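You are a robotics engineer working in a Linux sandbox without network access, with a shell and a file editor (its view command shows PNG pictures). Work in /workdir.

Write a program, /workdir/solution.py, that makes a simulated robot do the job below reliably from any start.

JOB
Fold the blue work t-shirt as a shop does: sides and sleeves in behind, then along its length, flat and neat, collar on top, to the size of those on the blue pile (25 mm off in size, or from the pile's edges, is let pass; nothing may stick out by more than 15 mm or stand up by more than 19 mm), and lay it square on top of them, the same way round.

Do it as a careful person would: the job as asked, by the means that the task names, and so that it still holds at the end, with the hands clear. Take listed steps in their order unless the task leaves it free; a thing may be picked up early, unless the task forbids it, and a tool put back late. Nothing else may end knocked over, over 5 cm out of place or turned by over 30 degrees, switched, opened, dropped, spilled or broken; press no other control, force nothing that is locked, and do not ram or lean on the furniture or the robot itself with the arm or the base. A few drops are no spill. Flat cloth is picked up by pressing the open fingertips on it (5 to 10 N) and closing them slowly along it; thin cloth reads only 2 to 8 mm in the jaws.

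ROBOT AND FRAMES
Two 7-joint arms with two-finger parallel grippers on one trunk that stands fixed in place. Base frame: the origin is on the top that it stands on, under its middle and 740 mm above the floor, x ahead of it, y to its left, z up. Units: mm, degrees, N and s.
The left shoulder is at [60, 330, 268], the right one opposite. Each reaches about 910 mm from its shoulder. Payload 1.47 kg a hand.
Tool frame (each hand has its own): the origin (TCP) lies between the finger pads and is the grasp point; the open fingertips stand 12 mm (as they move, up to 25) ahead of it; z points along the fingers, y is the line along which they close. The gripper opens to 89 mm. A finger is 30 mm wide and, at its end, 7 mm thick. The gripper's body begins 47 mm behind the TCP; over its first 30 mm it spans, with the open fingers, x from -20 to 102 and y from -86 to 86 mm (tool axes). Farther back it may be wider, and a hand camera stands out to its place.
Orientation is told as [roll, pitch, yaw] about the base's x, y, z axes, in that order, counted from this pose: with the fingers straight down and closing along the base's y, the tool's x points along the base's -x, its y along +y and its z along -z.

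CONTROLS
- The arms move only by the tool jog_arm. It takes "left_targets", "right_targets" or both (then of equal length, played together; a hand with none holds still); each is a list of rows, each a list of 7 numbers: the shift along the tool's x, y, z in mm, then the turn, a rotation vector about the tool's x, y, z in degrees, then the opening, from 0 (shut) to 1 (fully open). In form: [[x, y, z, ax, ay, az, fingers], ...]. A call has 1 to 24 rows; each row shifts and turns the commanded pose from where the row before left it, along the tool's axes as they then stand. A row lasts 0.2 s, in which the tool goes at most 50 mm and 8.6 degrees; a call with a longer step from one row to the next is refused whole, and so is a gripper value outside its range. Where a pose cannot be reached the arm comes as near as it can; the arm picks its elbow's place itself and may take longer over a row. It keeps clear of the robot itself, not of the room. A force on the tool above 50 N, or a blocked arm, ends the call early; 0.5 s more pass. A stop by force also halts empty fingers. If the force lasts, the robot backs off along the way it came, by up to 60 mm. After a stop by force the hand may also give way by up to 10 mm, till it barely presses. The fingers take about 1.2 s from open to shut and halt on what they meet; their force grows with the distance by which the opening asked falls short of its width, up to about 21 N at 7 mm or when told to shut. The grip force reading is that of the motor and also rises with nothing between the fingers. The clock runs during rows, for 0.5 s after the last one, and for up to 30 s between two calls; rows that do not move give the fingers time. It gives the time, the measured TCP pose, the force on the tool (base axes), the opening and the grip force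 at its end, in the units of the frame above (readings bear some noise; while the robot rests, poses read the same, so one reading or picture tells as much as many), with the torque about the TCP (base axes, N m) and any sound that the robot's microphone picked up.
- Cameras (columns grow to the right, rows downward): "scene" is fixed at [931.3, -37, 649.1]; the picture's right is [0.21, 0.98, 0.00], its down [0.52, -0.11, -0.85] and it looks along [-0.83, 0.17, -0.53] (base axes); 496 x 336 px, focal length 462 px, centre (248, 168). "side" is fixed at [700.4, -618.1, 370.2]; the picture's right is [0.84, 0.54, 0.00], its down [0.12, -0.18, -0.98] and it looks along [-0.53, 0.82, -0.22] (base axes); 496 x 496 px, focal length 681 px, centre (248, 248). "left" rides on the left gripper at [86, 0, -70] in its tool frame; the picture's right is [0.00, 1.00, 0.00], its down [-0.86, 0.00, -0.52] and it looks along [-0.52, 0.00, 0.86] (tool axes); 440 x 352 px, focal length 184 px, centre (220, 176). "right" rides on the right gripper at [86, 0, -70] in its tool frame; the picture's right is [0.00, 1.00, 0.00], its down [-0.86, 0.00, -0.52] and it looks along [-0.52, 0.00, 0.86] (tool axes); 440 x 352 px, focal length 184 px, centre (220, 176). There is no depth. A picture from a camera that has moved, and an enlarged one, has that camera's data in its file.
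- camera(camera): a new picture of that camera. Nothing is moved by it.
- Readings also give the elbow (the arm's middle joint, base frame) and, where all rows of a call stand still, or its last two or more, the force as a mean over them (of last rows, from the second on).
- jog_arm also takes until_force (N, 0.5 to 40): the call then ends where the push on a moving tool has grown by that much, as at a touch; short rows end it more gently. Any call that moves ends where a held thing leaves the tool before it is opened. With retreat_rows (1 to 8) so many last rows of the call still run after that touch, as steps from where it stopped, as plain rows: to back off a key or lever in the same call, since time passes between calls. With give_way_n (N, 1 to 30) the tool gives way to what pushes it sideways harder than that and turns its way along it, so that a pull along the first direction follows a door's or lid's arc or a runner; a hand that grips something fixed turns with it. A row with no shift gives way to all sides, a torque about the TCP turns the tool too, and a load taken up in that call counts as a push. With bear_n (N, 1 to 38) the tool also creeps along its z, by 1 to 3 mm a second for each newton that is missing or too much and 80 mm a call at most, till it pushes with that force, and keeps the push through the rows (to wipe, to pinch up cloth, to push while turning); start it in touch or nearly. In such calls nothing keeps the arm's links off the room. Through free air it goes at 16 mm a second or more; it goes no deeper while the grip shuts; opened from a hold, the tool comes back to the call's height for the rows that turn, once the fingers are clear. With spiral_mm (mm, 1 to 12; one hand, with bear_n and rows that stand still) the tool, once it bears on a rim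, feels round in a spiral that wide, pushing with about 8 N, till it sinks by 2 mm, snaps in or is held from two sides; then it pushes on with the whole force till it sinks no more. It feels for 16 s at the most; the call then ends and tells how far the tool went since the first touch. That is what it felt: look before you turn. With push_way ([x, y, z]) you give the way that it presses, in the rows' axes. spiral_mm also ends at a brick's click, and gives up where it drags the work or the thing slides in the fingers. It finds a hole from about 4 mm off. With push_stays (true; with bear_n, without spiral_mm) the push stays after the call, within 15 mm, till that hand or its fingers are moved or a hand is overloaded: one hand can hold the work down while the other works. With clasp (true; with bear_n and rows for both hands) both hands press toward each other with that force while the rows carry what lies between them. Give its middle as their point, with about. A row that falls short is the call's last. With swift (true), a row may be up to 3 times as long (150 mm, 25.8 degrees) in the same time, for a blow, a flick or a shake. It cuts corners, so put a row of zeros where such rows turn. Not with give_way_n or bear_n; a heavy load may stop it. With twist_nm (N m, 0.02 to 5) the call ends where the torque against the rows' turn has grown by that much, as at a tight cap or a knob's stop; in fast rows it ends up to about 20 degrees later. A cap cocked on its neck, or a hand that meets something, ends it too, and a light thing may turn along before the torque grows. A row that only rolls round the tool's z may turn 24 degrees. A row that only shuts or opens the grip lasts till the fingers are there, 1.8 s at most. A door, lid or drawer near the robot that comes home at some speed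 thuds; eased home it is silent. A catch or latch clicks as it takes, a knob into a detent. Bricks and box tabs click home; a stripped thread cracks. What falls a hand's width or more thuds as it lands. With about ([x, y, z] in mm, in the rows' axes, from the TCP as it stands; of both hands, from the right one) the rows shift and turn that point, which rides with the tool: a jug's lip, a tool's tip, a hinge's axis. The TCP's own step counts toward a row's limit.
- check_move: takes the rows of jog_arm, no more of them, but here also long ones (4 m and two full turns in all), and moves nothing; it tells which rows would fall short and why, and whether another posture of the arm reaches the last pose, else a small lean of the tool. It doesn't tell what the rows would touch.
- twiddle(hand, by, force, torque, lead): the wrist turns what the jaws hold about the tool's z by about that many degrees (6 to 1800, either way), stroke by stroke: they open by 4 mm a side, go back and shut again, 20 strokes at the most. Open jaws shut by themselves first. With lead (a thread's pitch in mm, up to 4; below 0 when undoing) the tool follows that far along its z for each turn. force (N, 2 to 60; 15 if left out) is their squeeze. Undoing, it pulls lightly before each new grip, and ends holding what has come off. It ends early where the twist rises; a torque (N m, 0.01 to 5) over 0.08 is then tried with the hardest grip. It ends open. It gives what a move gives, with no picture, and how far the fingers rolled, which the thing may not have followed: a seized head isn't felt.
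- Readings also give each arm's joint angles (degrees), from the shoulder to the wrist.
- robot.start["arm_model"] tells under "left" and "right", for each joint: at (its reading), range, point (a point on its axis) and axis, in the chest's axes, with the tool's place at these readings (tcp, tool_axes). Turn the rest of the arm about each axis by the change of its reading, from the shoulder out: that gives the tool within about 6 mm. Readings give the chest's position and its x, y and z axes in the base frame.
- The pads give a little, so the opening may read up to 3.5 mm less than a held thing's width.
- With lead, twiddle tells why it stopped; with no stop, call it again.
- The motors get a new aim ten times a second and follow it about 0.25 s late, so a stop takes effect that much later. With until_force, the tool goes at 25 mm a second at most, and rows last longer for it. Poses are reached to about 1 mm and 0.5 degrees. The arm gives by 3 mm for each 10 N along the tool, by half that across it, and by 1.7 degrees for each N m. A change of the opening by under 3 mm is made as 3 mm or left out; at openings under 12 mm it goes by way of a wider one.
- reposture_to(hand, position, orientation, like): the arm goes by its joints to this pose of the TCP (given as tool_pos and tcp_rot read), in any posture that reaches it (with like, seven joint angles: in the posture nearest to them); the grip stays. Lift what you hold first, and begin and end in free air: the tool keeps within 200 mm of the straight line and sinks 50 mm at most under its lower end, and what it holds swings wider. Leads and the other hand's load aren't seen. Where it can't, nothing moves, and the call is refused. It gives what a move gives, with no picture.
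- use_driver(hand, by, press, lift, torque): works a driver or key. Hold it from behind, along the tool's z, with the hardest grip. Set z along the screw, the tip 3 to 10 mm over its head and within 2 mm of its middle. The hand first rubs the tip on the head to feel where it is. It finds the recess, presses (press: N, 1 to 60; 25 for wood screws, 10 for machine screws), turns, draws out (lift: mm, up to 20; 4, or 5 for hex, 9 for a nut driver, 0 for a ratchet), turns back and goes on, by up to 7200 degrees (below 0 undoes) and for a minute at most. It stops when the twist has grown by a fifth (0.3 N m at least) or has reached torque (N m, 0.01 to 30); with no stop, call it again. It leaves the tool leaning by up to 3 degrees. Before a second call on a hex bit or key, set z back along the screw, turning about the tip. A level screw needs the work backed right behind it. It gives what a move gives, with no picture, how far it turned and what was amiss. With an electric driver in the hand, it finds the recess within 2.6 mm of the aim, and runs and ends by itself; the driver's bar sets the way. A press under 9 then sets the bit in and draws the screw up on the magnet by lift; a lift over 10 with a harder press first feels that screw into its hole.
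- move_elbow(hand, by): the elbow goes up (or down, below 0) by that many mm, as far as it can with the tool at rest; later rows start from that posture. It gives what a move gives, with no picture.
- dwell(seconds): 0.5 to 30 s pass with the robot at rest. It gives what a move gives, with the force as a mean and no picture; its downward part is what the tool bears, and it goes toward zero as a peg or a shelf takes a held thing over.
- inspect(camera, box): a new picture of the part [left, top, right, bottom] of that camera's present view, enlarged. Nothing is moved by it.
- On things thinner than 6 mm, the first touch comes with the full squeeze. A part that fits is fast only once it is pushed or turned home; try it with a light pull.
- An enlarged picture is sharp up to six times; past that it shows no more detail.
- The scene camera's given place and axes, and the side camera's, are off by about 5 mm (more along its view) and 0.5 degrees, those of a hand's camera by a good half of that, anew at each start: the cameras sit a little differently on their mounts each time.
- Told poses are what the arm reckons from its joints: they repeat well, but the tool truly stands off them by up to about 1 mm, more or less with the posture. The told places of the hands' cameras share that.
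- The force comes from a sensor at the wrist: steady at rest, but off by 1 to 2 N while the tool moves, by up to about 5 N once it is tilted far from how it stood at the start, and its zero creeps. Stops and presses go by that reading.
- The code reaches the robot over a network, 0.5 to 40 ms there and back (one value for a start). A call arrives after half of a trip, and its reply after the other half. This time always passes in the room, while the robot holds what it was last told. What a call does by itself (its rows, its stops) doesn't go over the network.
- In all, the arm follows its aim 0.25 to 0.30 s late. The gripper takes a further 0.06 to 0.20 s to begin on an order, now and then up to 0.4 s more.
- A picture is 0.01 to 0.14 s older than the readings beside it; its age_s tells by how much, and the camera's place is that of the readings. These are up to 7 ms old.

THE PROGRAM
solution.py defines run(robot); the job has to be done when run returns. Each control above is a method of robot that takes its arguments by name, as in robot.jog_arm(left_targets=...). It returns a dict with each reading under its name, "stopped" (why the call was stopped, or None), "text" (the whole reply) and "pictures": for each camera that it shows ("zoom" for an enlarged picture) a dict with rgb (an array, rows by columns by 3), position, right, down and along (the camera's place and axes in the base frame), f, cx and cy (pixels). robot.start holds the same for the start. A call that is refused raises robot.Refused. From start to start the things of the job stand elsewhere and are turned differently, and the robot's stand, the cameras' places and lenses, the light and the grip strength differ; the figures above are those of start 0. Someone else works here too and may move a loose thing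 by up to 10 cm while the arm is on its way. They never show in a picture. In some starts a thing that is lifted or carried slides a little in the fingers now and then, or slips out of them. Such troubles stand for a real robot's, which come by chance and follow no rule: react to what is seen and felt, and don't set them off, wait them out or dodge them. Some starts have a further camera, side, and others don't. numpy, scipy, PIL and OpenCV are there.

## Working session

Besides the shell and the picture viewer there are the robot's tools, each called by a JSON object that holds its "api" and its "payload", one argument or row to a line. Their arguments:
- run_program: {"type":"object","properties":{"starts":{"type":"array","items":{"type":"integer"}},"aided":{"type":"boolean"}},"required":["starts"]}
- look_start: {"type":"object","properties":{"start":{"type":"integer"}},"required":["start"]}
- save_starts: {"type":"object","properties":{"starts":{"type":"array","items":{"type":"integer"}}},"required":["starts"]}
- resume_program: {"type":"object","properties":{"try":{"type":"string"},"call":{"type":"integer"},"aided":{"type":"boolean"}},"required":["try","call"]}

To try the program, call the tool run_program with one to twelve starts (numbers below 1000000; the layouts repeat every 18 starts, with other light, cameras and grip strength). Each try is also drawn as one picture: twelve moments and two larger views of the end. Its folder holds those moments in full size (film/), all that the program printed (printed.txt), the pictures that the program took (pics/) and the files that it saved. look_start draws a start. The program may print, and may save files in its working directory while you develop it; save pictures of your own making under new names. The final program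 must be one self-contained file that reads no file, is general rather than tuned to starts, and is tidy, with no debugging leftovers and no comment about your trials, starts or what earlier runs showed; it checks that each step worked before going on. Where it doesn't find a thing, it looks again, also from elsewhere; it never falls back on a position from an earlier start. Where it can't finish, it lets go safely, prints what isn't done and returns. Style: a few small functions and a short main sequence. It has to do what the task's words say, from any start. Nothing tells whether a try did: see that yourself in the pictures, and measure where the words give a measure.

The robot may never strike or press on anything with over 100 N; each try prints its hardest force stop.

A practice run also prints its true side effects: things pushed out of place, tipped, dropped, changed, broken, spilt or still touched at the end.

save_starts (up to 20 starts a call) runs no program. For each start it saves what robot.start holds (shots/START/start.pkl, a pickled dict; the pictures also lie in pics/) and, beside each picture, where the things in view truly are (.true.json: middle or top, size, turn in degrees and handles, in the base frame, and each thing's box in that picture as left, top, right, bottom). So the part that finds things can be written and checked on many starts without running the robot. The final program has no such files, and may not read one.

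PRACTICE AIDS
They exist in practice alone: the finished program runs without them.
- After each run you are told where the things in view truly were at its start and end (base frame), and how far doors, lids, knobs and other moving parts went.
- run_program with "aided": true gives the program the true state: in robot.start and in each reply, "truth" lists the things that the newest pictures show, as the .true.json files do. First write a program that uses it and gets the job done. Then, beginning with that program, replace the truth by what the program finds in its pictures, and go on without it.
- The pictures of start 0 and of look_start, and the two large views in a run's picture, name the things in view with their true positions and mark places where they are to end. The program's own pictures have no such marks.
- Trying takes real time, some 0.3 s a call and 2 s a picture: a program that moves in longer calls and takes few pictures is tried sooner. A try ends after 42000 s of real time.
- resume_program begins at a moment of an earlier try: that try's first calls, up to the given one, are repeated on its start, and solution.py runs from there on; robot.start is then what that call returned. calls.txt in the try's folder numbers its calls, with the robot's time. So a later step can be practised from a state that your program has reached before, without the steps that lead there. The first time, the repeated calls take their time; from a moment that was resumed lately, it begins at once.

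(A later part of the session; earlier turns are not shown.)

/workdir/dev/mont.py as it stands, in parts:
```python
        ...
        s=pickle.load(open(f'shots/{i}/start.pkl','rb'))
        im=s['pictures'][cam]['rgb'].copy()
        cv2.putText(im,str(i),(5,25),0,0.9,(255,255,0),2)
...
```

View /workdir/dev/m_scene.png

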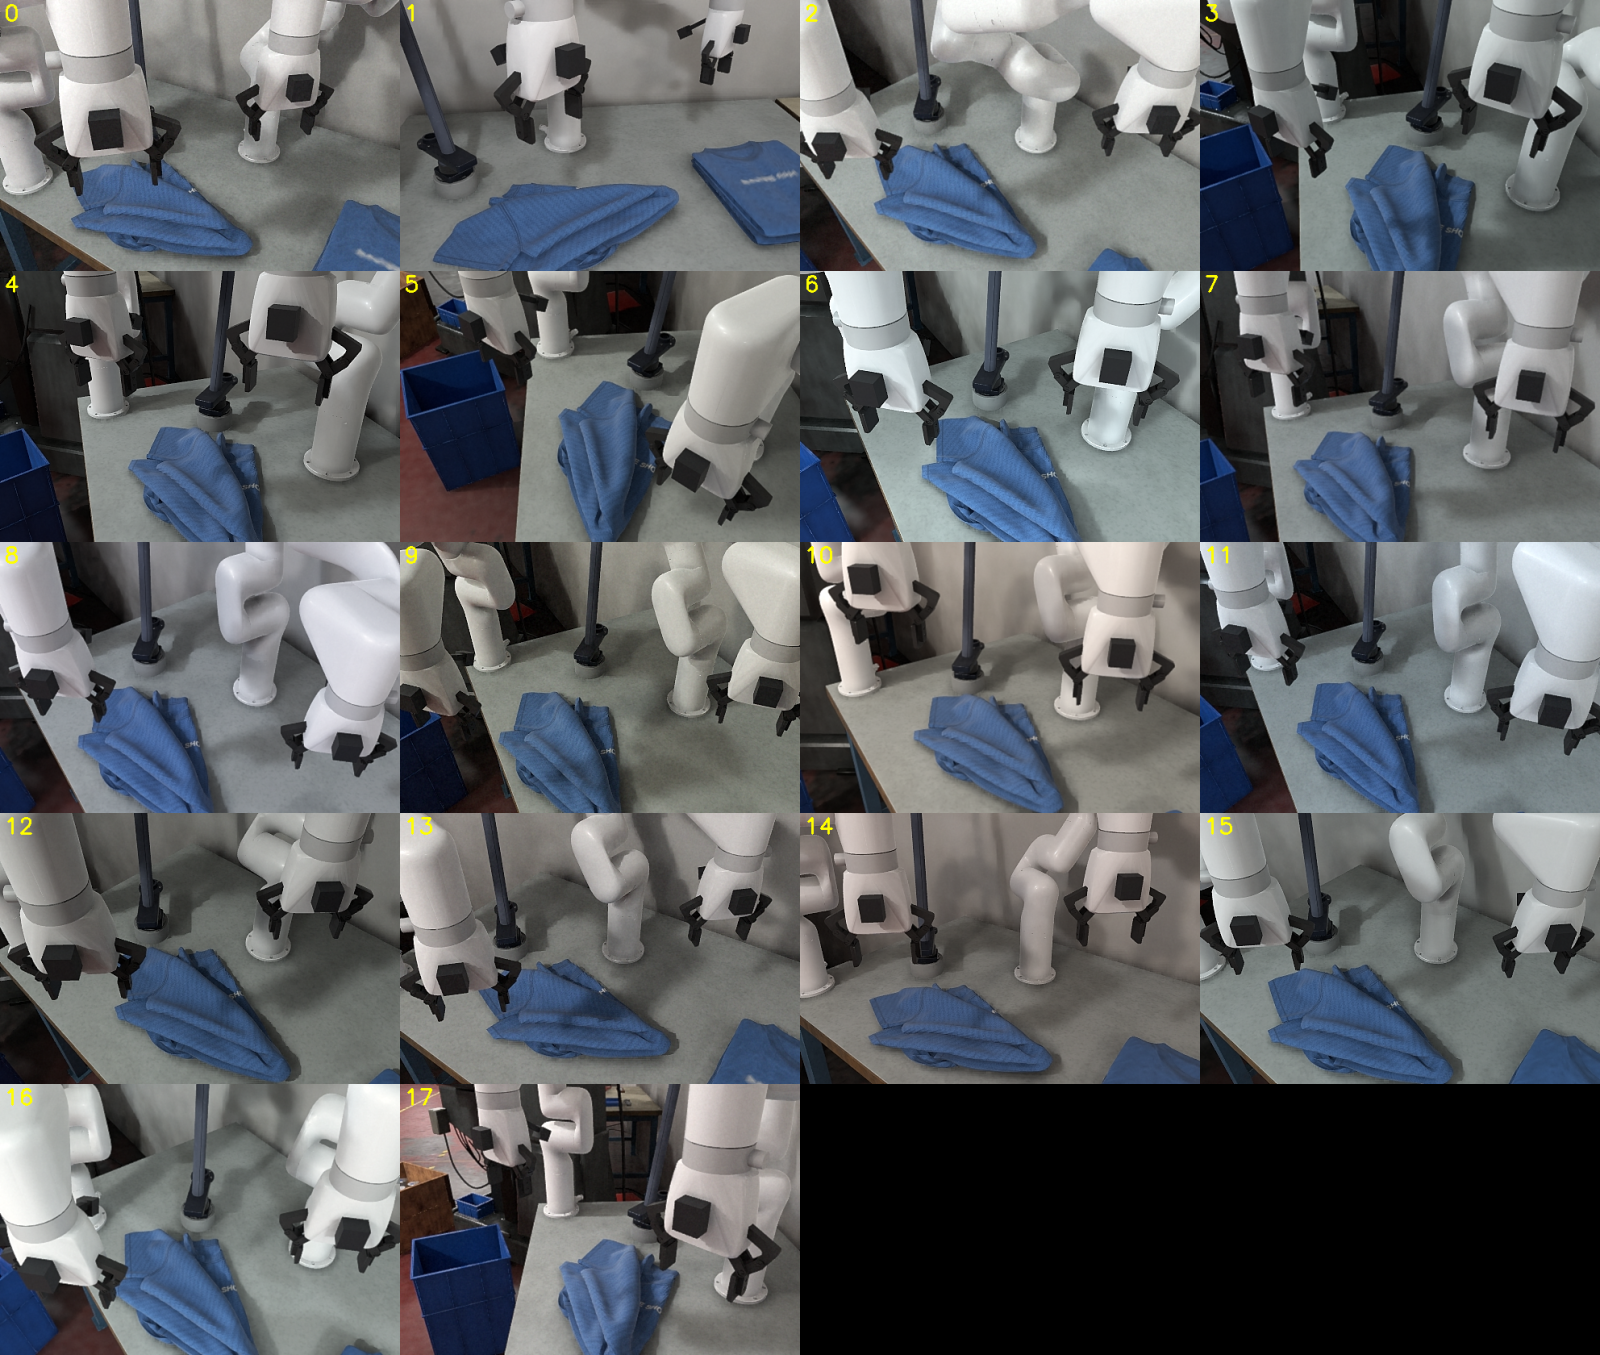

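View /workdir/dev/m_left.png

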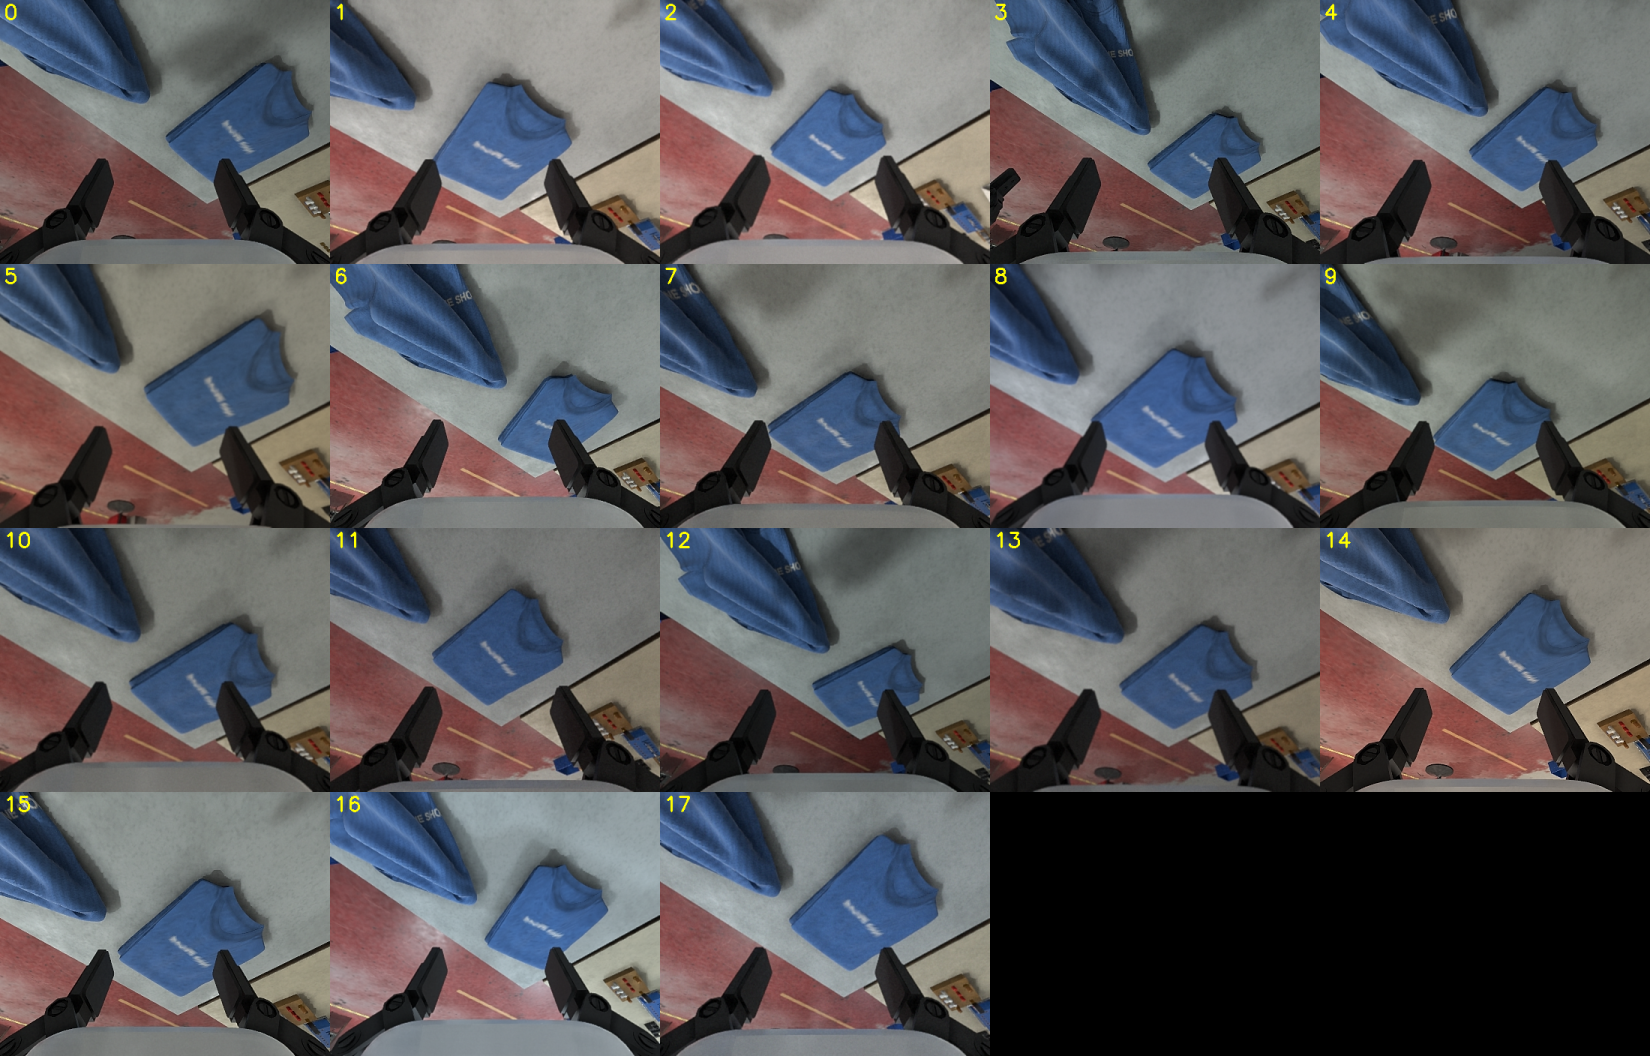

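```bash
cd /workdir; cat > dev/lib.py <<'E'
import numpy as np, cv2, pickle
from scipy.spatial.transform import Rotation as Rot
from PIL import Image
DOWN=np.diag([-1.,1.,-1.])
HANDS=('left','right')
def ori(roll=0,pitch=0,yaw=0):
    return Rot.from_euler('xyz',[roll,pitch,yaw],degrees=True).as_matrix()@DOWN
def rpy(R):
    return Rot.from_matrix(R@DOWN).as_euler('xyz',degrees=True)
class Arms:
    def __init__(s,robot):
        s.r=robot; s.last=robot.start; s.grip={h:min(1,robot.start[h+'_gripper_width']/88.9) for h in HANDS}
        s.n=0
    def pose(s,h):
        return np.array(s.last[h+'_tool_pos'],float), ori(*s.last[h+'_tcp_rot'])
    def take(s,rep):
        s.n+=1
        if 'left_tool_pos' in rep: s.last=rep
        if rep.get('stopped'): print('STOP',rep['stopped'])
        return rep
    def path(s,left=None,right=None,step=45,turn=8,**kw):
        """left/right: lists of (p,R,grip) of equal length"""
        ways={h:w for h,w in (('left',left),('right',right)) if w}
        cur={h:(*s.pose(h),s.grip[h]) for h in ways}
        rows={h:[] for h in ways}
        for i in range(len(next(iter(ways.values())))):
            n=1; seg={}
            for h,w in ways.items():
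                p0,R0,g0=cur[h]; p,R,g=w[i]
                p=p0 if p is None else np.array(p,float); R=R0 if R is None else R; g=g0 if g is None else g
                rv=Rot.from_matrix(R0.T@R).as_rotvec(degrees=True)
                n=max(n,int(np.ceil(np.linalg.norm(p-p0)/step)),int(np.ceil(np.linalg.norm(rv)/turn)))
                seg[h]=(p0,R0,g0,p,R,g,rv)
            for h,(p0,R0,g0,p,R,g,rv) in seg.items():
                for k in range(n):
                    Rk=R0@Rot.from_rotvec(rv*k/n,degrees=True).as_matrix()
                    rows[h].append([*(Rk.T@(p-p0)/n),*(rv/n),g0+(g-g0)*(k+1)/n])
                cur[h]=(p,R,g)
        N=len(next(iter(rows.values())))
        for a in range(0,N,24):
            rep=s.take(s.r.jog_arm(**{h+'_targets':[[float(x) for x in r] for r in rows[h][a:a+24]] for h in rows},**kw))
            for h in rows: s.grip[h]=rows[h][a:a+24][-1][6]
            if rep.get('stopped'): break
        return rep
    def go(s,left=None,right=None,**kw):
        return s.path([left] if left else None,[right] if right else None,**kw)
    def pic(s,cam):
        rep=s.take(s.r.camera(camera=cam)); return rep['pictures'][cam]
    def show(s,tag=''):
        l=s.last
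        print(tag,'n',s.n,'t',l['time'],*[f"\n   {h}: {l[h+'_tool_pos']} {l[h+'_tcp_rot']} F{l[h+'_wrist_force']} w{l[h+'_gripper_width']} g{l[h+'_grasp_force']} q{l[h+'_joint angles']}" for h in HANDS])
def project(pic,P):
    d=np.asarray(P,float)-pic['position']
    z=d@pic['along']
    z=np.where(z<1,np.nan,z)
    return np.stack([pic['cx']+pic['f']*(d@pic['right'])/z,pic['cy']+pic['f']*(d@pic['down'])/z],-1)
def backproject(pic,uv,z=0):
    uv=np.asarray(uv,float)
    d=pic['along']+((uv[...,:1]-pic['cx'])*pic['right']+(uv[...,1:]-pic['cy'])*pic['down'])/pic['f']
    return pic['position']+d*((z-pic['position'][2])/d[...,2:])
def ortho(pic,z=0,x=(-500,1000),y=(-600,1100),res=2):
    """rows: x decreasing (ahead is up), cols: y decreasing (left is left)"""
    X,Y=np.meshgrid(np.arange(x[1],x[0],-res),np.arange(y[1],y[0],-res),indexing='ij')
    uv=np.nan_to_num(project(pic,np.stack([X,Y,np.full(X.shape,z)],-1)),nan=-99).astype(np.float32)-0.5
    return cv2.remap(pic['rgb'],uv[...,0],uv[...,1],cv2.INTER_CUBIC)
def grid(im,x=(-500,1000),y=(-600,1100),res=2,step=100):
    im=im.copy()
    for v in range(int(np.ceil(x[0]/step))*step,x[1],step):
        r=int((x[1]-v)/res); im[r:r+1,::4]=(255,255,0); cv2.putText(im,str(v),(2,r-2),0,0.4,(255,255,0),1)
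    for v in range(int(np.ceil(y[0]/step))*step,y[1],step):
        c=int((y[1]-v)/res); im[::4,c:c+1]=(255,255,0); cv2.putText(im,str(v),(c+2,12),0,0.4,(255,255,0),1)
    return im
E
cat > dev/e1.py <<'E'
def run(robot):
    a=Arms(robot); pics=[]
    import time
    t=time.time()
    rep=a.go(left=([400,420,550],ori(0,31,0),1),right=([400,-120,550],ori(0,31,0),1)); a.show(); print(time.time()-t)
    print(rep['text']); print(rep.keys(), list(rep.get('pictures',{})))
    for c in ('left','right','scene','side'): pics.append(a.pic(c))
    print(time.time()-t)
    rep=a.go(left=([250,600,600],ori(0,31,60),1),right=([420,50,450],ori(0,31,30),1)); a.show()
    for c in ('left','right'): pics.append(a.pic(c))
    rep=a.go(left=([550,450,450],ori(0,31,30),1),right=([330,0,300],ori(0,31,30),1)); a.show()
    for c in ('left','right'): pics.append(a.pic(c))
    rep=robot.inspect(camera='right',box=[110,60,330,236]); print(rep['text']); pics.append(rep['pictures']['zoom']); print({k:(v.shape if k=='rgb' else v) for k,v in pics[-1].items()})
    print(time.time()-t)
    pickle.dump(pics,open('e1.pkl','wb'))
E
cat dev/lib.py dev/e1.py > solution.py
```

```text
(no output)
```

{"api": "run_program", "payload": {
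  "starts": [2],
  "aided": true
}}

```text
start 2: the program ran to its end; ended at 5 s after 12 calls; force stops 0; side effects: none; picture: runs/002_start2/film.png
truly, at the start (base frame, mm): blue work t-shirt middle [302.0, 102.0, 17.0], its own corners (two of the hem, then the upper outer ends) [[306.0, -102.0, 2.0], [327.0, 81.0, 6.0], [339.0, 0.0, 1.0], [133.0, -120.0, 3.0]], the middle of its top edge [102.0, 93.0, 6.0], 29% lying open; folded blue t-shirt middle [636.0, 474.0, 29.0], turned 47.0 degrees; folded blue t-shirt middle [628.0, 473.0, 9.0], turned 45.0 degrees
truly, at the end (base frame, mm): blue work t-shirt middle [302.0, 102.0, 17.0], its own corners (two of the hem, then the upper outer ends) [[306.0, -102.0, 2.0], [327.0, 81.0, 6.0], [339.0, 0.0, 1.0], [133.0, -120.0, 3.0]], the middle of its top edge [102.0, 93.0, 6.0], 29% lying open
, 23.1, 0.0] F[-0.6, 0.7, -0.9] w88.7 g0.0 q[21.4, 30.7, 12.5, 26.7, 10.1, 142.2, -139.7]
1.6439661979675293
time: 2.0
left_tool_pos: [404.2, 425.9, 517.9]
left_tcp_rot: [0.0, 25.8, -0.3]
left_wrist_force: [-0.3, -0.3, 0.7]
left_wrist_torque: [0.03, -0.07, 0.03]
left_gripper_width: 88.7
left_grasp_force: 0.1
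left_joint angles: [-154.1, -39.0, 81.0, 39.9, 27.8, 150.6, 126.0]
left_elbow: [243.1, 299.1, 500.9]
right_tool_pos: [414.6, -92.6, 494.9]
right_tcp_rot: [0.1, 23.1, 0.0]
right_wrist_force: [-0.6, 0.7, -0.9]
right_wrist_torque: [-0.09, -0.01, 0.04]
right_gripper_width: 88.7
right_grasp_force: 0.0
right_joint angles: [21.4, 30.7, 12.5, 26.7, 10.1, 142.2, -139.7]
right_elbow: [235.8, -248.9, 494.1]
right hand out of reach, approached as far as the arm can: row 5 (row 5: the arm is stretched; short by 21.0 mm and 3.0 degrees)
left joints allow a turn about the tool's z of: [330.0, -50.0]
right joints allow a turn about the tool's z of: [320.0, -40.0]
chest position: [-0.1, -0.0, 268.1]
chest axes: [[1.0, 0.0, 0.0], [0.0, 1.0, 0.0], [0.0, 0.0, 1.0]]
dict_keys(['stopped', 'text', 'time', 'left_tool_pos', 'left_tcp_rot', 'left_wrist_force', 'left_wrist_torque', 'left_gripper_width', 'left_grasp_force', 'left_joint angles', 'left_elbow', 'right_tool_pos', 'right_tcp_rot', 'right_wrist_force', 'right_wrist_torque', 'right_gripper_width', 'right_grasp_force', 'right_joint angles', 'right_elbow', 'right hand out of reach, approached as far as the arm can', "left joints allow a turn about the tool's z of", "right joints allow a turn about the tool's z of", 'chest position', 'chest axes', 'truth', 'pictures']) []
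3.172631025314331
 n 6 t 3.2 
   left: [384.5, 448.0, 528.1] [-0.5, 26.4, 7.2] F[-0.4, -0.1, 0.1] w88.7 g0.1 q[-162.6, -37.7, 82.9, 35.3, 28.9, 154.9, 129.1] 
   right: [414.2, -89.7, 492.2] [-0.1, 23.4, 0.5] F[-0.6, 0.7, -1.0] w88.7 g0.0 q[21.4, 32.1, 14.7, 25.0, 8.8, 142.9, -139.2]
 n 9 t 4.5 
   left: [405.2, 447.8, 516.4] [-0.3, 27.1, 10.2] F[-0.1, 0.0, 0.3] w88.7 g0.0 q[-174.9, -33.8, 113.2, 26.5, 23.8, 155.3, 148.0] 
   right: [400.4, -75.2, 460.3] [-0.4, 24.6, 5.2] F[-0.7, 0.1, -0.4] w88.7 g0.1 q[22.2, 19.8, 11.7, 51.4, 9.7, 130.7, -146.3]
2.00 times; it has an f, cx and cy of its own
{'position': array([350.9, -79. , 559.5]), 'right': array([-0.0929,  0.9956, -0.0053]), 'down': array([0.9892, 0.0929, 0.1136]), 'along': array([ 0.1136,  0.0053, -0.9935]), 'f': 369.1, 'cx': 220.0, 'cy': 232.0, 'age_s': 0.026, 'rgb': (352, 440, 3)}
6.522599697113037
```

```bash
cd /workdir; ls -R runs | head -60; cat runs/*start2/calls.txt; cat runs/*start2/printed.txt | head -8
```

```text
runs:
002_start2

runs/002_start2:
calls.txt
e1.pkl
film
film.png
pics
printed.txt
solution.py

runs/002_start2/film:
00_0s.png
01_0s.png
02_0s.png
03_2s.png
04_2s.png
05_2s.png
06_2s.png
07_2s.png
08_2s.png
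09_5s.png
10_5s.png
11_5s.png

runs/002_start2/pics:
000_left.json
000_left.png
000_right.json
000_right.png
000_scene.json
000_scene.png
000_side.json
000_side.png
002_left.json
002_left.png
003_right.json
003_right.png
004_scene.json
004_scene.png
005_side.json
005_side.png
007_left.json
007_left.png
008_right.json
008_right.png
010_left.json
010_left.png
011_right.json
011_right.png
012_zoom.json
012_zoom.png
1 2.0 s jog_arm
2 2.0 s camera
3 2.0 s camera
4 2.0 s camera
5 2.0 s camera
6 3.2 s jog_arm
7 3.2 s camera
8 3.3 s camera
9 4.5 s jog_arm
10 4.5 s camera
11 4.5 s camera
12 4.5 s inspect
 n 1 t 2.0 
   left: [404.2, 425.9, 517.9] [0.0, 25.8, -0.3] F[-0.3, -0.3, 0.7] w88.7 g0.1 q[-154.1, -39.0, 81.0, 39.9, 27.8, 150.6, 126.0] 
   right: [414.6, -92.6, 494.9] [0.1, 23.1, 0.0] F[-0.6, 0.7, -0.9] w88.7 g0.0 q[21.4, 30.7, 12.5, 26.7, 10.1, 142.2, -139.7]
1.6439661979675293
time: 2.0
left_tool_pos: [404.2, 425.9, 517.9]
left_tcp_rot: [0.0, 25.8, -0.3]
left_wrist_force: [-0.3, -0.3, 0.7]
```

View /workdir/runs/002_start2/film.png

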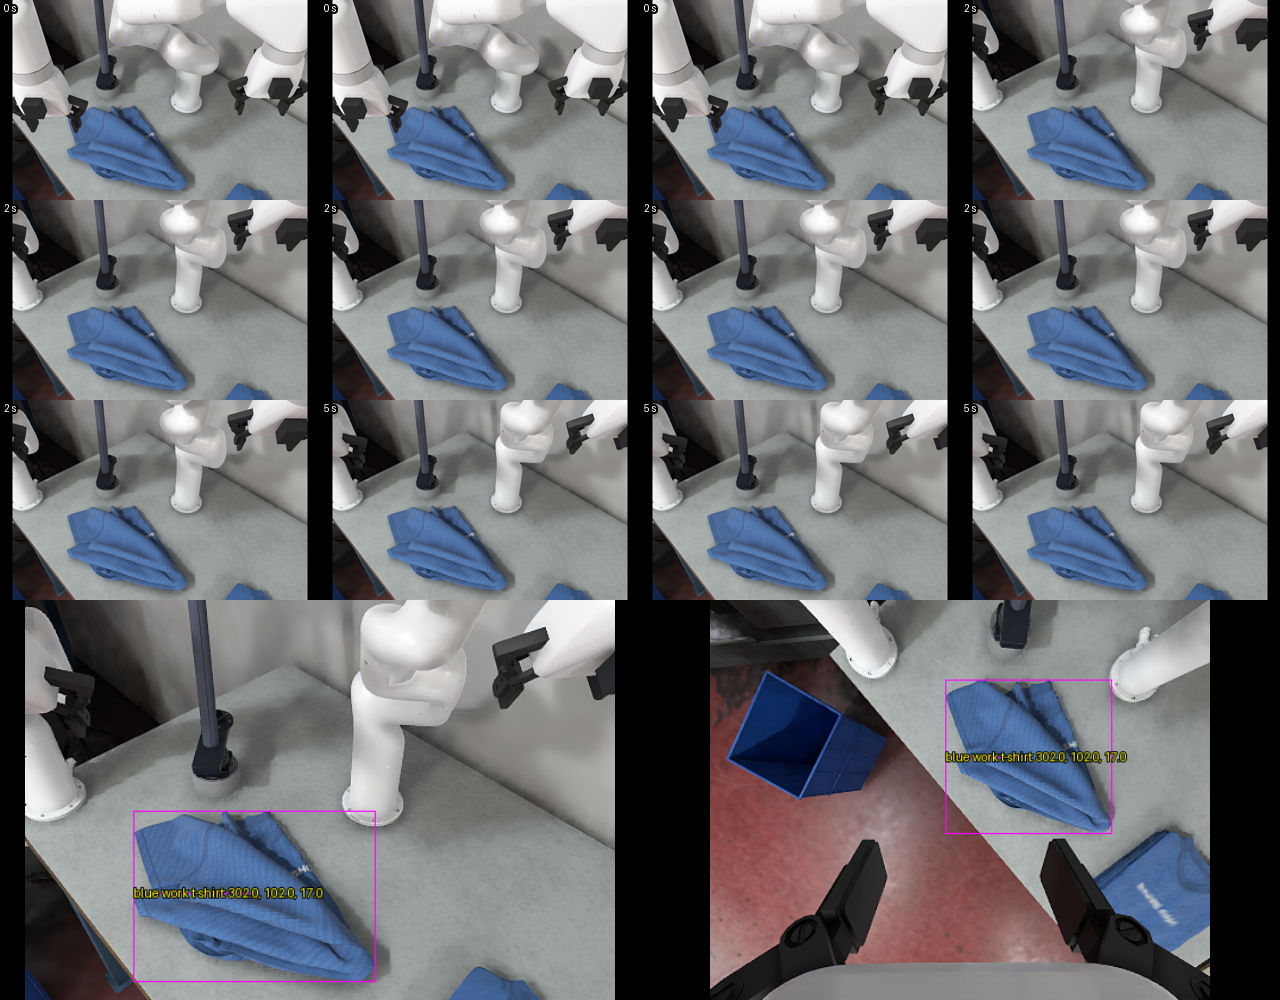

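```bash
cd /workdir; python3 -c "
import sys; sys.path.insert(0,'dev')
from lib import *
p=pickle.load(open('runs/002_start2/e1.pkl','rb'))
o=[grid(ortho(q)) for q in (p[4],p[7])]
Image.fromarray(np.hstack(o)).save('dev/o.png')
Image.fromarray(cv2.resize(p[-1]['rgb'],None,fx=2,fy=2)).save('dev/o2.png')
"
```

```text
(no output)
```

View /workdir/dev/o.png

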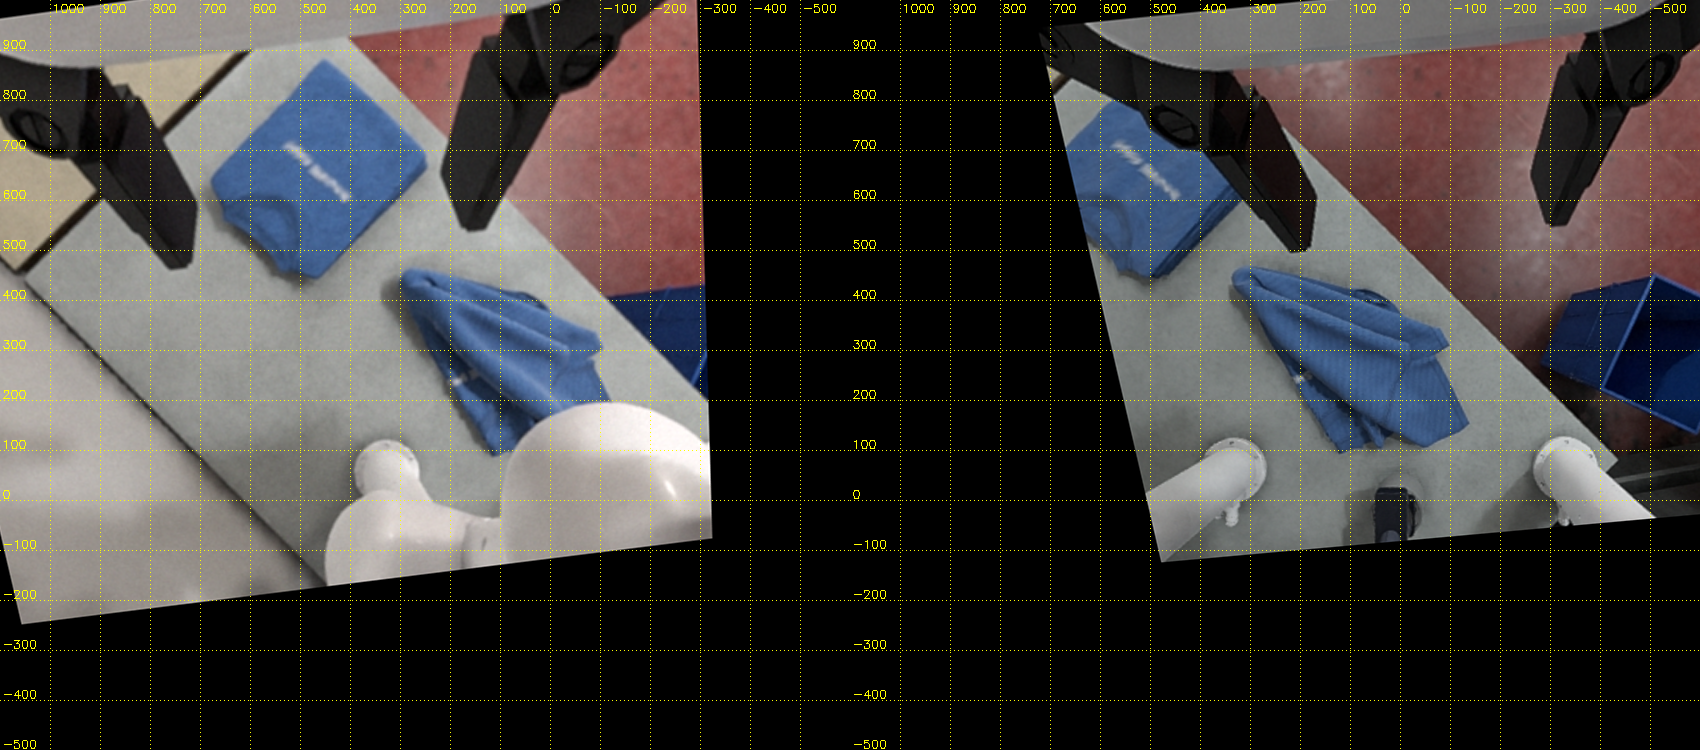

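```bash
cd /workdir; cat >> dev/lib.py <<'E'
class Kin:
    def __init__(s,start,h):
        m=start['arm_model'][h]; c=np.array(start['chest position'])
        s.q0=np.array(m['at']); s.lim=np.array(m['range']); s.pt=np.array(m['point'])+c; s.ax=np.array(m['axis']); s.ax/=np.linalg.norm(s.ax,axis=1)[:,None]
        s.tcp=np.array(m['tcp'])+c; s.R=np.array(m['tool_axes']).T
    def fk(s,q):
        R=np.eye(3); t=np.zeros(3); P=[];A=[]
        for i in range(7):
            P.append(R@s.pt[i]+t); A.append(R@s.ax[i])
            Ri=cv2.Rodrigues(s.ax[i]*np.radians(q[i]-s.q0[i]))[0]
            t=R@(s.pt[i]-Ri@s.pt[i])+t; R=R@Ri
        return R@s.tcp+t,R@s.R,np.array(P),np.array(A)
    def ik(s,p,R,q,it=60,margin=4):
        q=np.array(q,float)
        for k in range(it):
            pc,Rc,P,A=s.fk(q)
            e=np.r_[(p-pc)/250,cv2.Rodrigues(R@Rc.T)[0].ravel()]
            if np.linalg.norm(e)<2e-3: return q,True
            J=np.vstack([np.cross(A,pc-P).T/250,A.T])
            free=np.ones(7)
            for _ in range(2):
                Jw=J*free
                d=np.degrees(Jw.T@np.linalg.solve(Jw@Jw.T+2e-3*np.eye(6),e))
                free=free*~(((q+d<s.lim[:,0]+margin)&(d<0))|((q+d>s.lim[:,1]-margin)&(d>0)))
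            d*=min(1,20/max(1e-9,np.abs(d).max()))
            q=np.clip(q+d,s.lim[:,0]+margin,s.lim[:,1]-margin)
        return q,False
E
python3 -c "
import sys; sys.path.insert(0,'dev')
from lib import *
np.set_printoptions(precision=1,suppress=True)
for i in range(18):
    s=pickle.load(open(f'shots/{i}/start.pkl','rb'))
    print(i,s['left_joint angles'],s['right_joint angles'])
for h in HANDS:
    k=Kin(s,h); p,R,P,A=k.fk(np.zeros(7)); print(h,p,rpy(R)); print(P); print(A)
    for q in ([0,0,0,90,0,90,0],[0,0,0,90,0,90,90],[45,0,0,90,0,90,0]):
        p,R,P,A=k.fk(q); print(q,p,rpy(R))
"
```

```text
0 [89.8, -45.1, -51.5, 124.5, -33.7, 87.9, -130.4] [8.3, 15.2, 25.5, 80.5, -6.5, 85.7, -146.5]
1 [-52.4, -16.8, 28.6, 125.4, 8.5, 69.7, 152.2] [38.3, -6.5, 3.7, 107.7, 0.4, 78.9, -138.3]
2 [-115.2, -58.5, 53.5, 110.1, 45.9, 107.2, 117.0] [26.7, 7.2, 12.8, 91.6, -1.7, 81.2, -140.3]
3 [64.4, -49.4, -35.2, 126.8, -26.1, 96.1, -143.2] [24.5, 9.1, 15.9, 102.3, -2.7, 68.9, -138.9]
4 [34.6, -32.5, -17.6, 128.6, -9.4, 82.8, -159.2] [37.7, -6.2, 4.2, 114.5, 0.6, 72.0, -138.5]
5 [72.6, -39.1, -59.3, 118.7, -33.0, 84.8, -156.5] [29.2, 6.1, 9.1, 92.6, -1.0, 81.3, -141.5]
6 [61.8, -45.9, -36.2, 131.3, -25.1, 88.7, -144.6] [31.2, 9.0, 9.6, 93.9, -1.5, 77.1, -139.1]
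7 [-48.6, -26.4, 26.7, 132.3, 12.1, 72.0, 151.9] [27.5, 9.2, 13.4, 96.0, -2.3, 75.1, -138.6]
8 [-38.2, -11.6, 20.5, 124.7, 4.4, 66.3, 160.2] [31.0, 10.3, 10.9, 90.1, -1.9, 79.8, -138.0]
9 [-59.4, -29.4, 33.4, 128.2, 16.0, 77.3, 146.8] [-4.2, 19.8, 38.2, 88.9, -12.5, 75.6, -144.5]
10 [-40.0, -25.0, 30.8, 132.8, 13.4, 69.5, 163.6] [30.9, 10.3, 10.5, 83.8, -1.9, 86.0, -138.6]
11 [-48.7, -10.7, 27.7, 108.7, 5.0, 80.9, 157.7] [30.0, 7.7, 9.5, 87.2, -1.3, 85.1, -140.6]
12 [50.4, -44.7, -28.9, 129.2, -19.8, 91.6, -151.6] [25.7, 5.9, 12.7, 90.1, -1.3, 84.0, -141.6]
13 [-41.8, -29.8, 20.4, 132.4, 10.4, 76.1, 153.5] [26.0, 5.0, 11.4, 103.3, -1.1, 71.8, -142.3]
14 [75.1, -36.1, -62.3, 115.2, -31.6, 84.5, -158.5] [26.8, 6.7, 12.1, 100.2, -1.5, 73.2, -140.8]
15 [-53.2, -25.6, 32.2, 133.5, 14.3, 69.1, 151.2] [37.0, -6.4, 4.9, 114.0, 0.6, 72.4, -138.3]
16 [33.0, -32.6, -16.3, 124.4, -8.4, 86.9, -160.2] [20.2, 3.8, 9.4, 93.2, -0.7, 83.1, -150.3]
17 [-35.4, -13.4, 22.7, 117.6, 5.3, 74.9, 165.4] [25.0, 5.5, 13.3, 96.9, -1.3, 77.7, -141.5]
left [ -40.9  330.  1150.4] [180.  -0.   0.]
[[  60.1  329.9  268.1]
 [  60.1  329.9  268.1]
 [  60.1  329.9  561.2]
 [ 112.6  329.9  561.2]
 [  35.1  329.9  903.7]
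 [  35.1  329.9  903.7]
 [ -40.9  329.9 1000.6]]
[[ 0.  0. -1.]
 [-0.  1.  0.]
 [ 0.  0. -1.]
 [ 0.  1. -0.]
 [ 0. -0. -1.]
 [-0.  1. -0.]
 [ 0. -0. -1.]]
[0, 0, 0, 90, 0, 90, 0] [531.  329.9 391.9] [ -0.   0. 180.]
[0, 0, 0, 90, 0, 90, 90] [531.1 329.8 391.9] [  0.   0. -90.]
[45, 0, 0, 90, 0, 90, 0] [393.1  -3.1 391.9] [ -0.   0. 135.]
right [ -40.8 -330.1 1150.5] [-180.    0.   -0.]
[[  60.1 -330.1  268.1]
 [  60.1 -330.1  268.1]
 [  60.1 -330.1  561.2]
 [ 112.6 -330.1  561.1]
 [  35.1 -330.1  903.7]
 [  35.1 -330.1  903.7]
 [ -40.8 -330.1 1000.7]]
[[ 0.  0.  1.]
 [ 0.  1.  0.]
 [ 0.  0.  1.]
 [ 0.  1.  0.]
 [ 0. -0.  1.]
 [ 0.  1.  0.]
 [ 0. -0.  1.]]
[0, 0, 0, 90, 0, 90, 0] [ 531.1 -330.2  391.8] [  0.  -0. 180.]
[0, 0, 0, 90, 0, 90, 90] [ 531.  -330.2  391.8] [ 0.  0. 90.]
[45, 0, 0, 90, 0, 90, 0] [393.2   2.9 391.8] [   0.   -0. -135.]
```

```bash
cd /workdir; cat >> dev/lib.py <<'E'
SH={'left':np.array([60.,330,268]),'right':np.array([60.,-330,268])}
def azim(h,p): d=np.array(p)-SH[h]; return np.degrees(np.arctan2(d[1],d[0]))
def aim(az,tilt=0,spin=0):
    return ori(0,tilt,az+180)@Rot.from_euler('z',spin,degrees=True).as_matrix()
def repost(a,h,p,R,like=None):
    k=Kin(a.r.start,h)
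    if like is None:
        az=azim(h,p); like=[az*(-1 if h=='left' else 1),0,0,90,0,90,0]
    q,ok=k.ik(np.array(p,float),R,like,200)
    rep=a.take(a.r.reposture_to(hand=h,position=[float(x) for x in p],orientation=[float(x) for x in rpy(R)],like=[float(x) for x in q]))
    return rep
def zoom(a,cam,box):
    return a.take(a.r.inspect(camera=cam,box=[int(b) for b in box]))['pictures']['zoom']
E
cat > dev/e1.py <<'E'
def run(robot):
    a=Arms(robot); pics=[]
    repost(a,'left',[450,560,450],aim(30,31)); a.show()
    repost(a,'right',[300,100,450],aim(60,31)); a.show()
    pics.append(a.pic('right'))
    a.go(right=([300,100,250],aim(60,31),1)); a.show()
    pics.append(a.pic('right'))
    for box in ([40,0,240,160],[200,0,400,160],[40,110,240,270],[200,110,400,270]): pics.append(zoom(a,'right',box))
    a.go(right=([300,-150,300],aim(30,31),1),left=([600,470,300],aim(15,31),1)); a.show()
    pics.append(a.pic('left'))
    pics.append(zoom(a,'left',[90,20,350,228]))
    a.go(left=([400,330,600],aim(0,45),1)); a.show()
    pics.append(a.pic('left'))
    pickle.dump(pics,open('e1.pkl','wb'))
E
cat dev/lib.py dev/e1.py > solution.py
```

```text
(no output)
```

{"api": "run_program", "payload": {
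  "starts": [2],
  "aided": true
}}

```text
start 2: the program ran to its end; ended at 14 s after 14 calls; force stops 0; side effects: none; picture: runs/003_start2/film.png
truly, at the start (base frame, mm): blue work t-shirt middle [302.0, 102.0, 17.0], its own corners (two of the hem, then the upper outer ends) [[306.0, -102.0, 2.0], [327.0, 81.0, 6.0], [339.0, 0.0, 1.0], [133.0, -120.0, 3.0]], the middle of its top edge [102.0, 93.0, 6.0], 29% lying open; folded blue t-shirt middle [636.0, 474.0, 29.0], turned 47.0 degrees; folded blue t-shirt middle [628.0, 473.0, 9.0], turned 45.0 degrees
truly, at the end (base frame, mm): blue work t-shirt middle [302.0, 102.0, 17.0], its own corners (two of the hem, then the upper outer ends) [[306.0, -102.0, 2.0], [327.0, 81.0, 6.0], [339.0, 0.0, 1.0], [133.0, -120.0, 3.0]], the middle of its top edge [102.0, 93.0, 6.0], 29% lying open
 n 1 t 3.1 
   left: [450.1, 559.3, 449.9] [-0.3, 31.1, -150.2] F[-0.1, -0.3, -1.1] w88.7 g0.1 q[-30.1, -26.6, -0.2, 118.1, -0.1, 57.4, -0.5] 
   right: [463.0, -9.0, 330.5] [0.0, -0.1, 0.1] F[-0.4, 0.2, -0.2] w88.7 g0.0 q[26.8, 7.2, 12.8, 91.6, -1.7, 81.2, -140.3]
 n 2 t 6.6 
   left: [449.7, 559.4, 450.3] [-0.2, 31.1, -150.0] F[0.2, -0.2, -1.0] w88.7 g0.0 q[-30.2, -26.7, -0.2, 118.1, -0.1, 57.4, -0.4] 
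   right: [300.2, 99.7, 449.6] [-0.1, 31.2, -120.2] F[-1.3, -0.6, -1.2] w88.7 g0.1 q[59.2, -19.2, 1.5, 112.2, 0.1, 55.7, 0.8]
 n 4 t 8.2 
   left: [449.7, 559.4, 450.3] [-0.2, 31.1, -150.0] F[0.3, -0.3, -1.0] w88.7 g0.2 q[-30.2, -26.7, -0.2, 118.1, -0.1, 57.4, -0.4] 
   right: [300.1, 99.4, 250.0] [-0.1, 30.9, -120.2] F[-1.3, -0.8, -1.0] w88.7 g0.2 q[57.6, -14.2, 3.2, 140.9, 0.9, 22.5, 0.4]
 n 10 t 10.9 
   left: [599.7, 470.2, 300.6] [0.3, 31.0, -164.7] F[0.3, -0.1, -1.2] w88.7 g0.1 q[-22.1, -5.1, 7.4, 122.9, 1.1, 31.2, -0.2] 
   right: [301.2, -149.5, 300.7] [0.3, 31.1, -149.5] F[-0.8, -0.8, -0.5] w88.7 g0.1 q[40.5, -64.0, -0.4, 161.8, -7.1, 51.7, 12.7]
 n 13 t 14.1 
   left: [400.7, 330.6, 599.7] [-0.2, 44.9, 179.6] F[0.5, 0.0, -1.6] w88.7 g0.0 q[-11.9, -45.3, 4.5, 111.1, 9.1, 69.4, -7.4] 
   right: [301.2, -149.5, 300.7] [0.3, 31.1, -149.5] F[-0.8, -0.8, -0.5] w88.7 g0.1 q[40.5, -64.0, -0.4, 161.8, -7.1, 51.7, 12.7]
```

```bash
cd /workdir; python3 -c "
import sys; sys.path.insert(0,'dev')
from lib import *
p=pickle.load(open('runs/003_start2/e1.pkl','rb'))
X=(50,520);Y=(-170,360);r=0.5
o=np.zeros_like(ortho(p[1],15,X,Y,r))
for q in [p[1]]+p[2:6]:
    t=ortho(q,15,X,Y,r); m=cv2.erode((t.sum(2)>0).astype(np.uint8),np.ones((9,9)))>0; o[m]=t[m]
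o=np.clip(o*1.5,0,255).astype(np.uint8)
for P in [[306.0, -102.0, 2.0], [327.0, 81.0, 6.0], [339.0, 0.0, 1.0], [133.0, -120.0, 3.0],[102,93,6]]:
    cv2.circle(o,(int((Y[1]-P[1])/r),int((X[1]-P[0])/r)),5,(255,0,0),-1)
Image.fromarray(grid(o,X,Y,r)).save('dev/o.png')
X=(400,900);Y=(220,720);r=0.8
o1=grid(ortho(p[7],39,X,Y,r),X,Y,r)
o2=grid(ortho(p[8],0,(-350,1000),(-450,1100),2.16),(-350,1000),(-450,1100),2.16)
Image.fromarray(np.hstack([o1,o2[:len(o1)]])).save('dev/o2.png')
"
```

```text
(no output)
```

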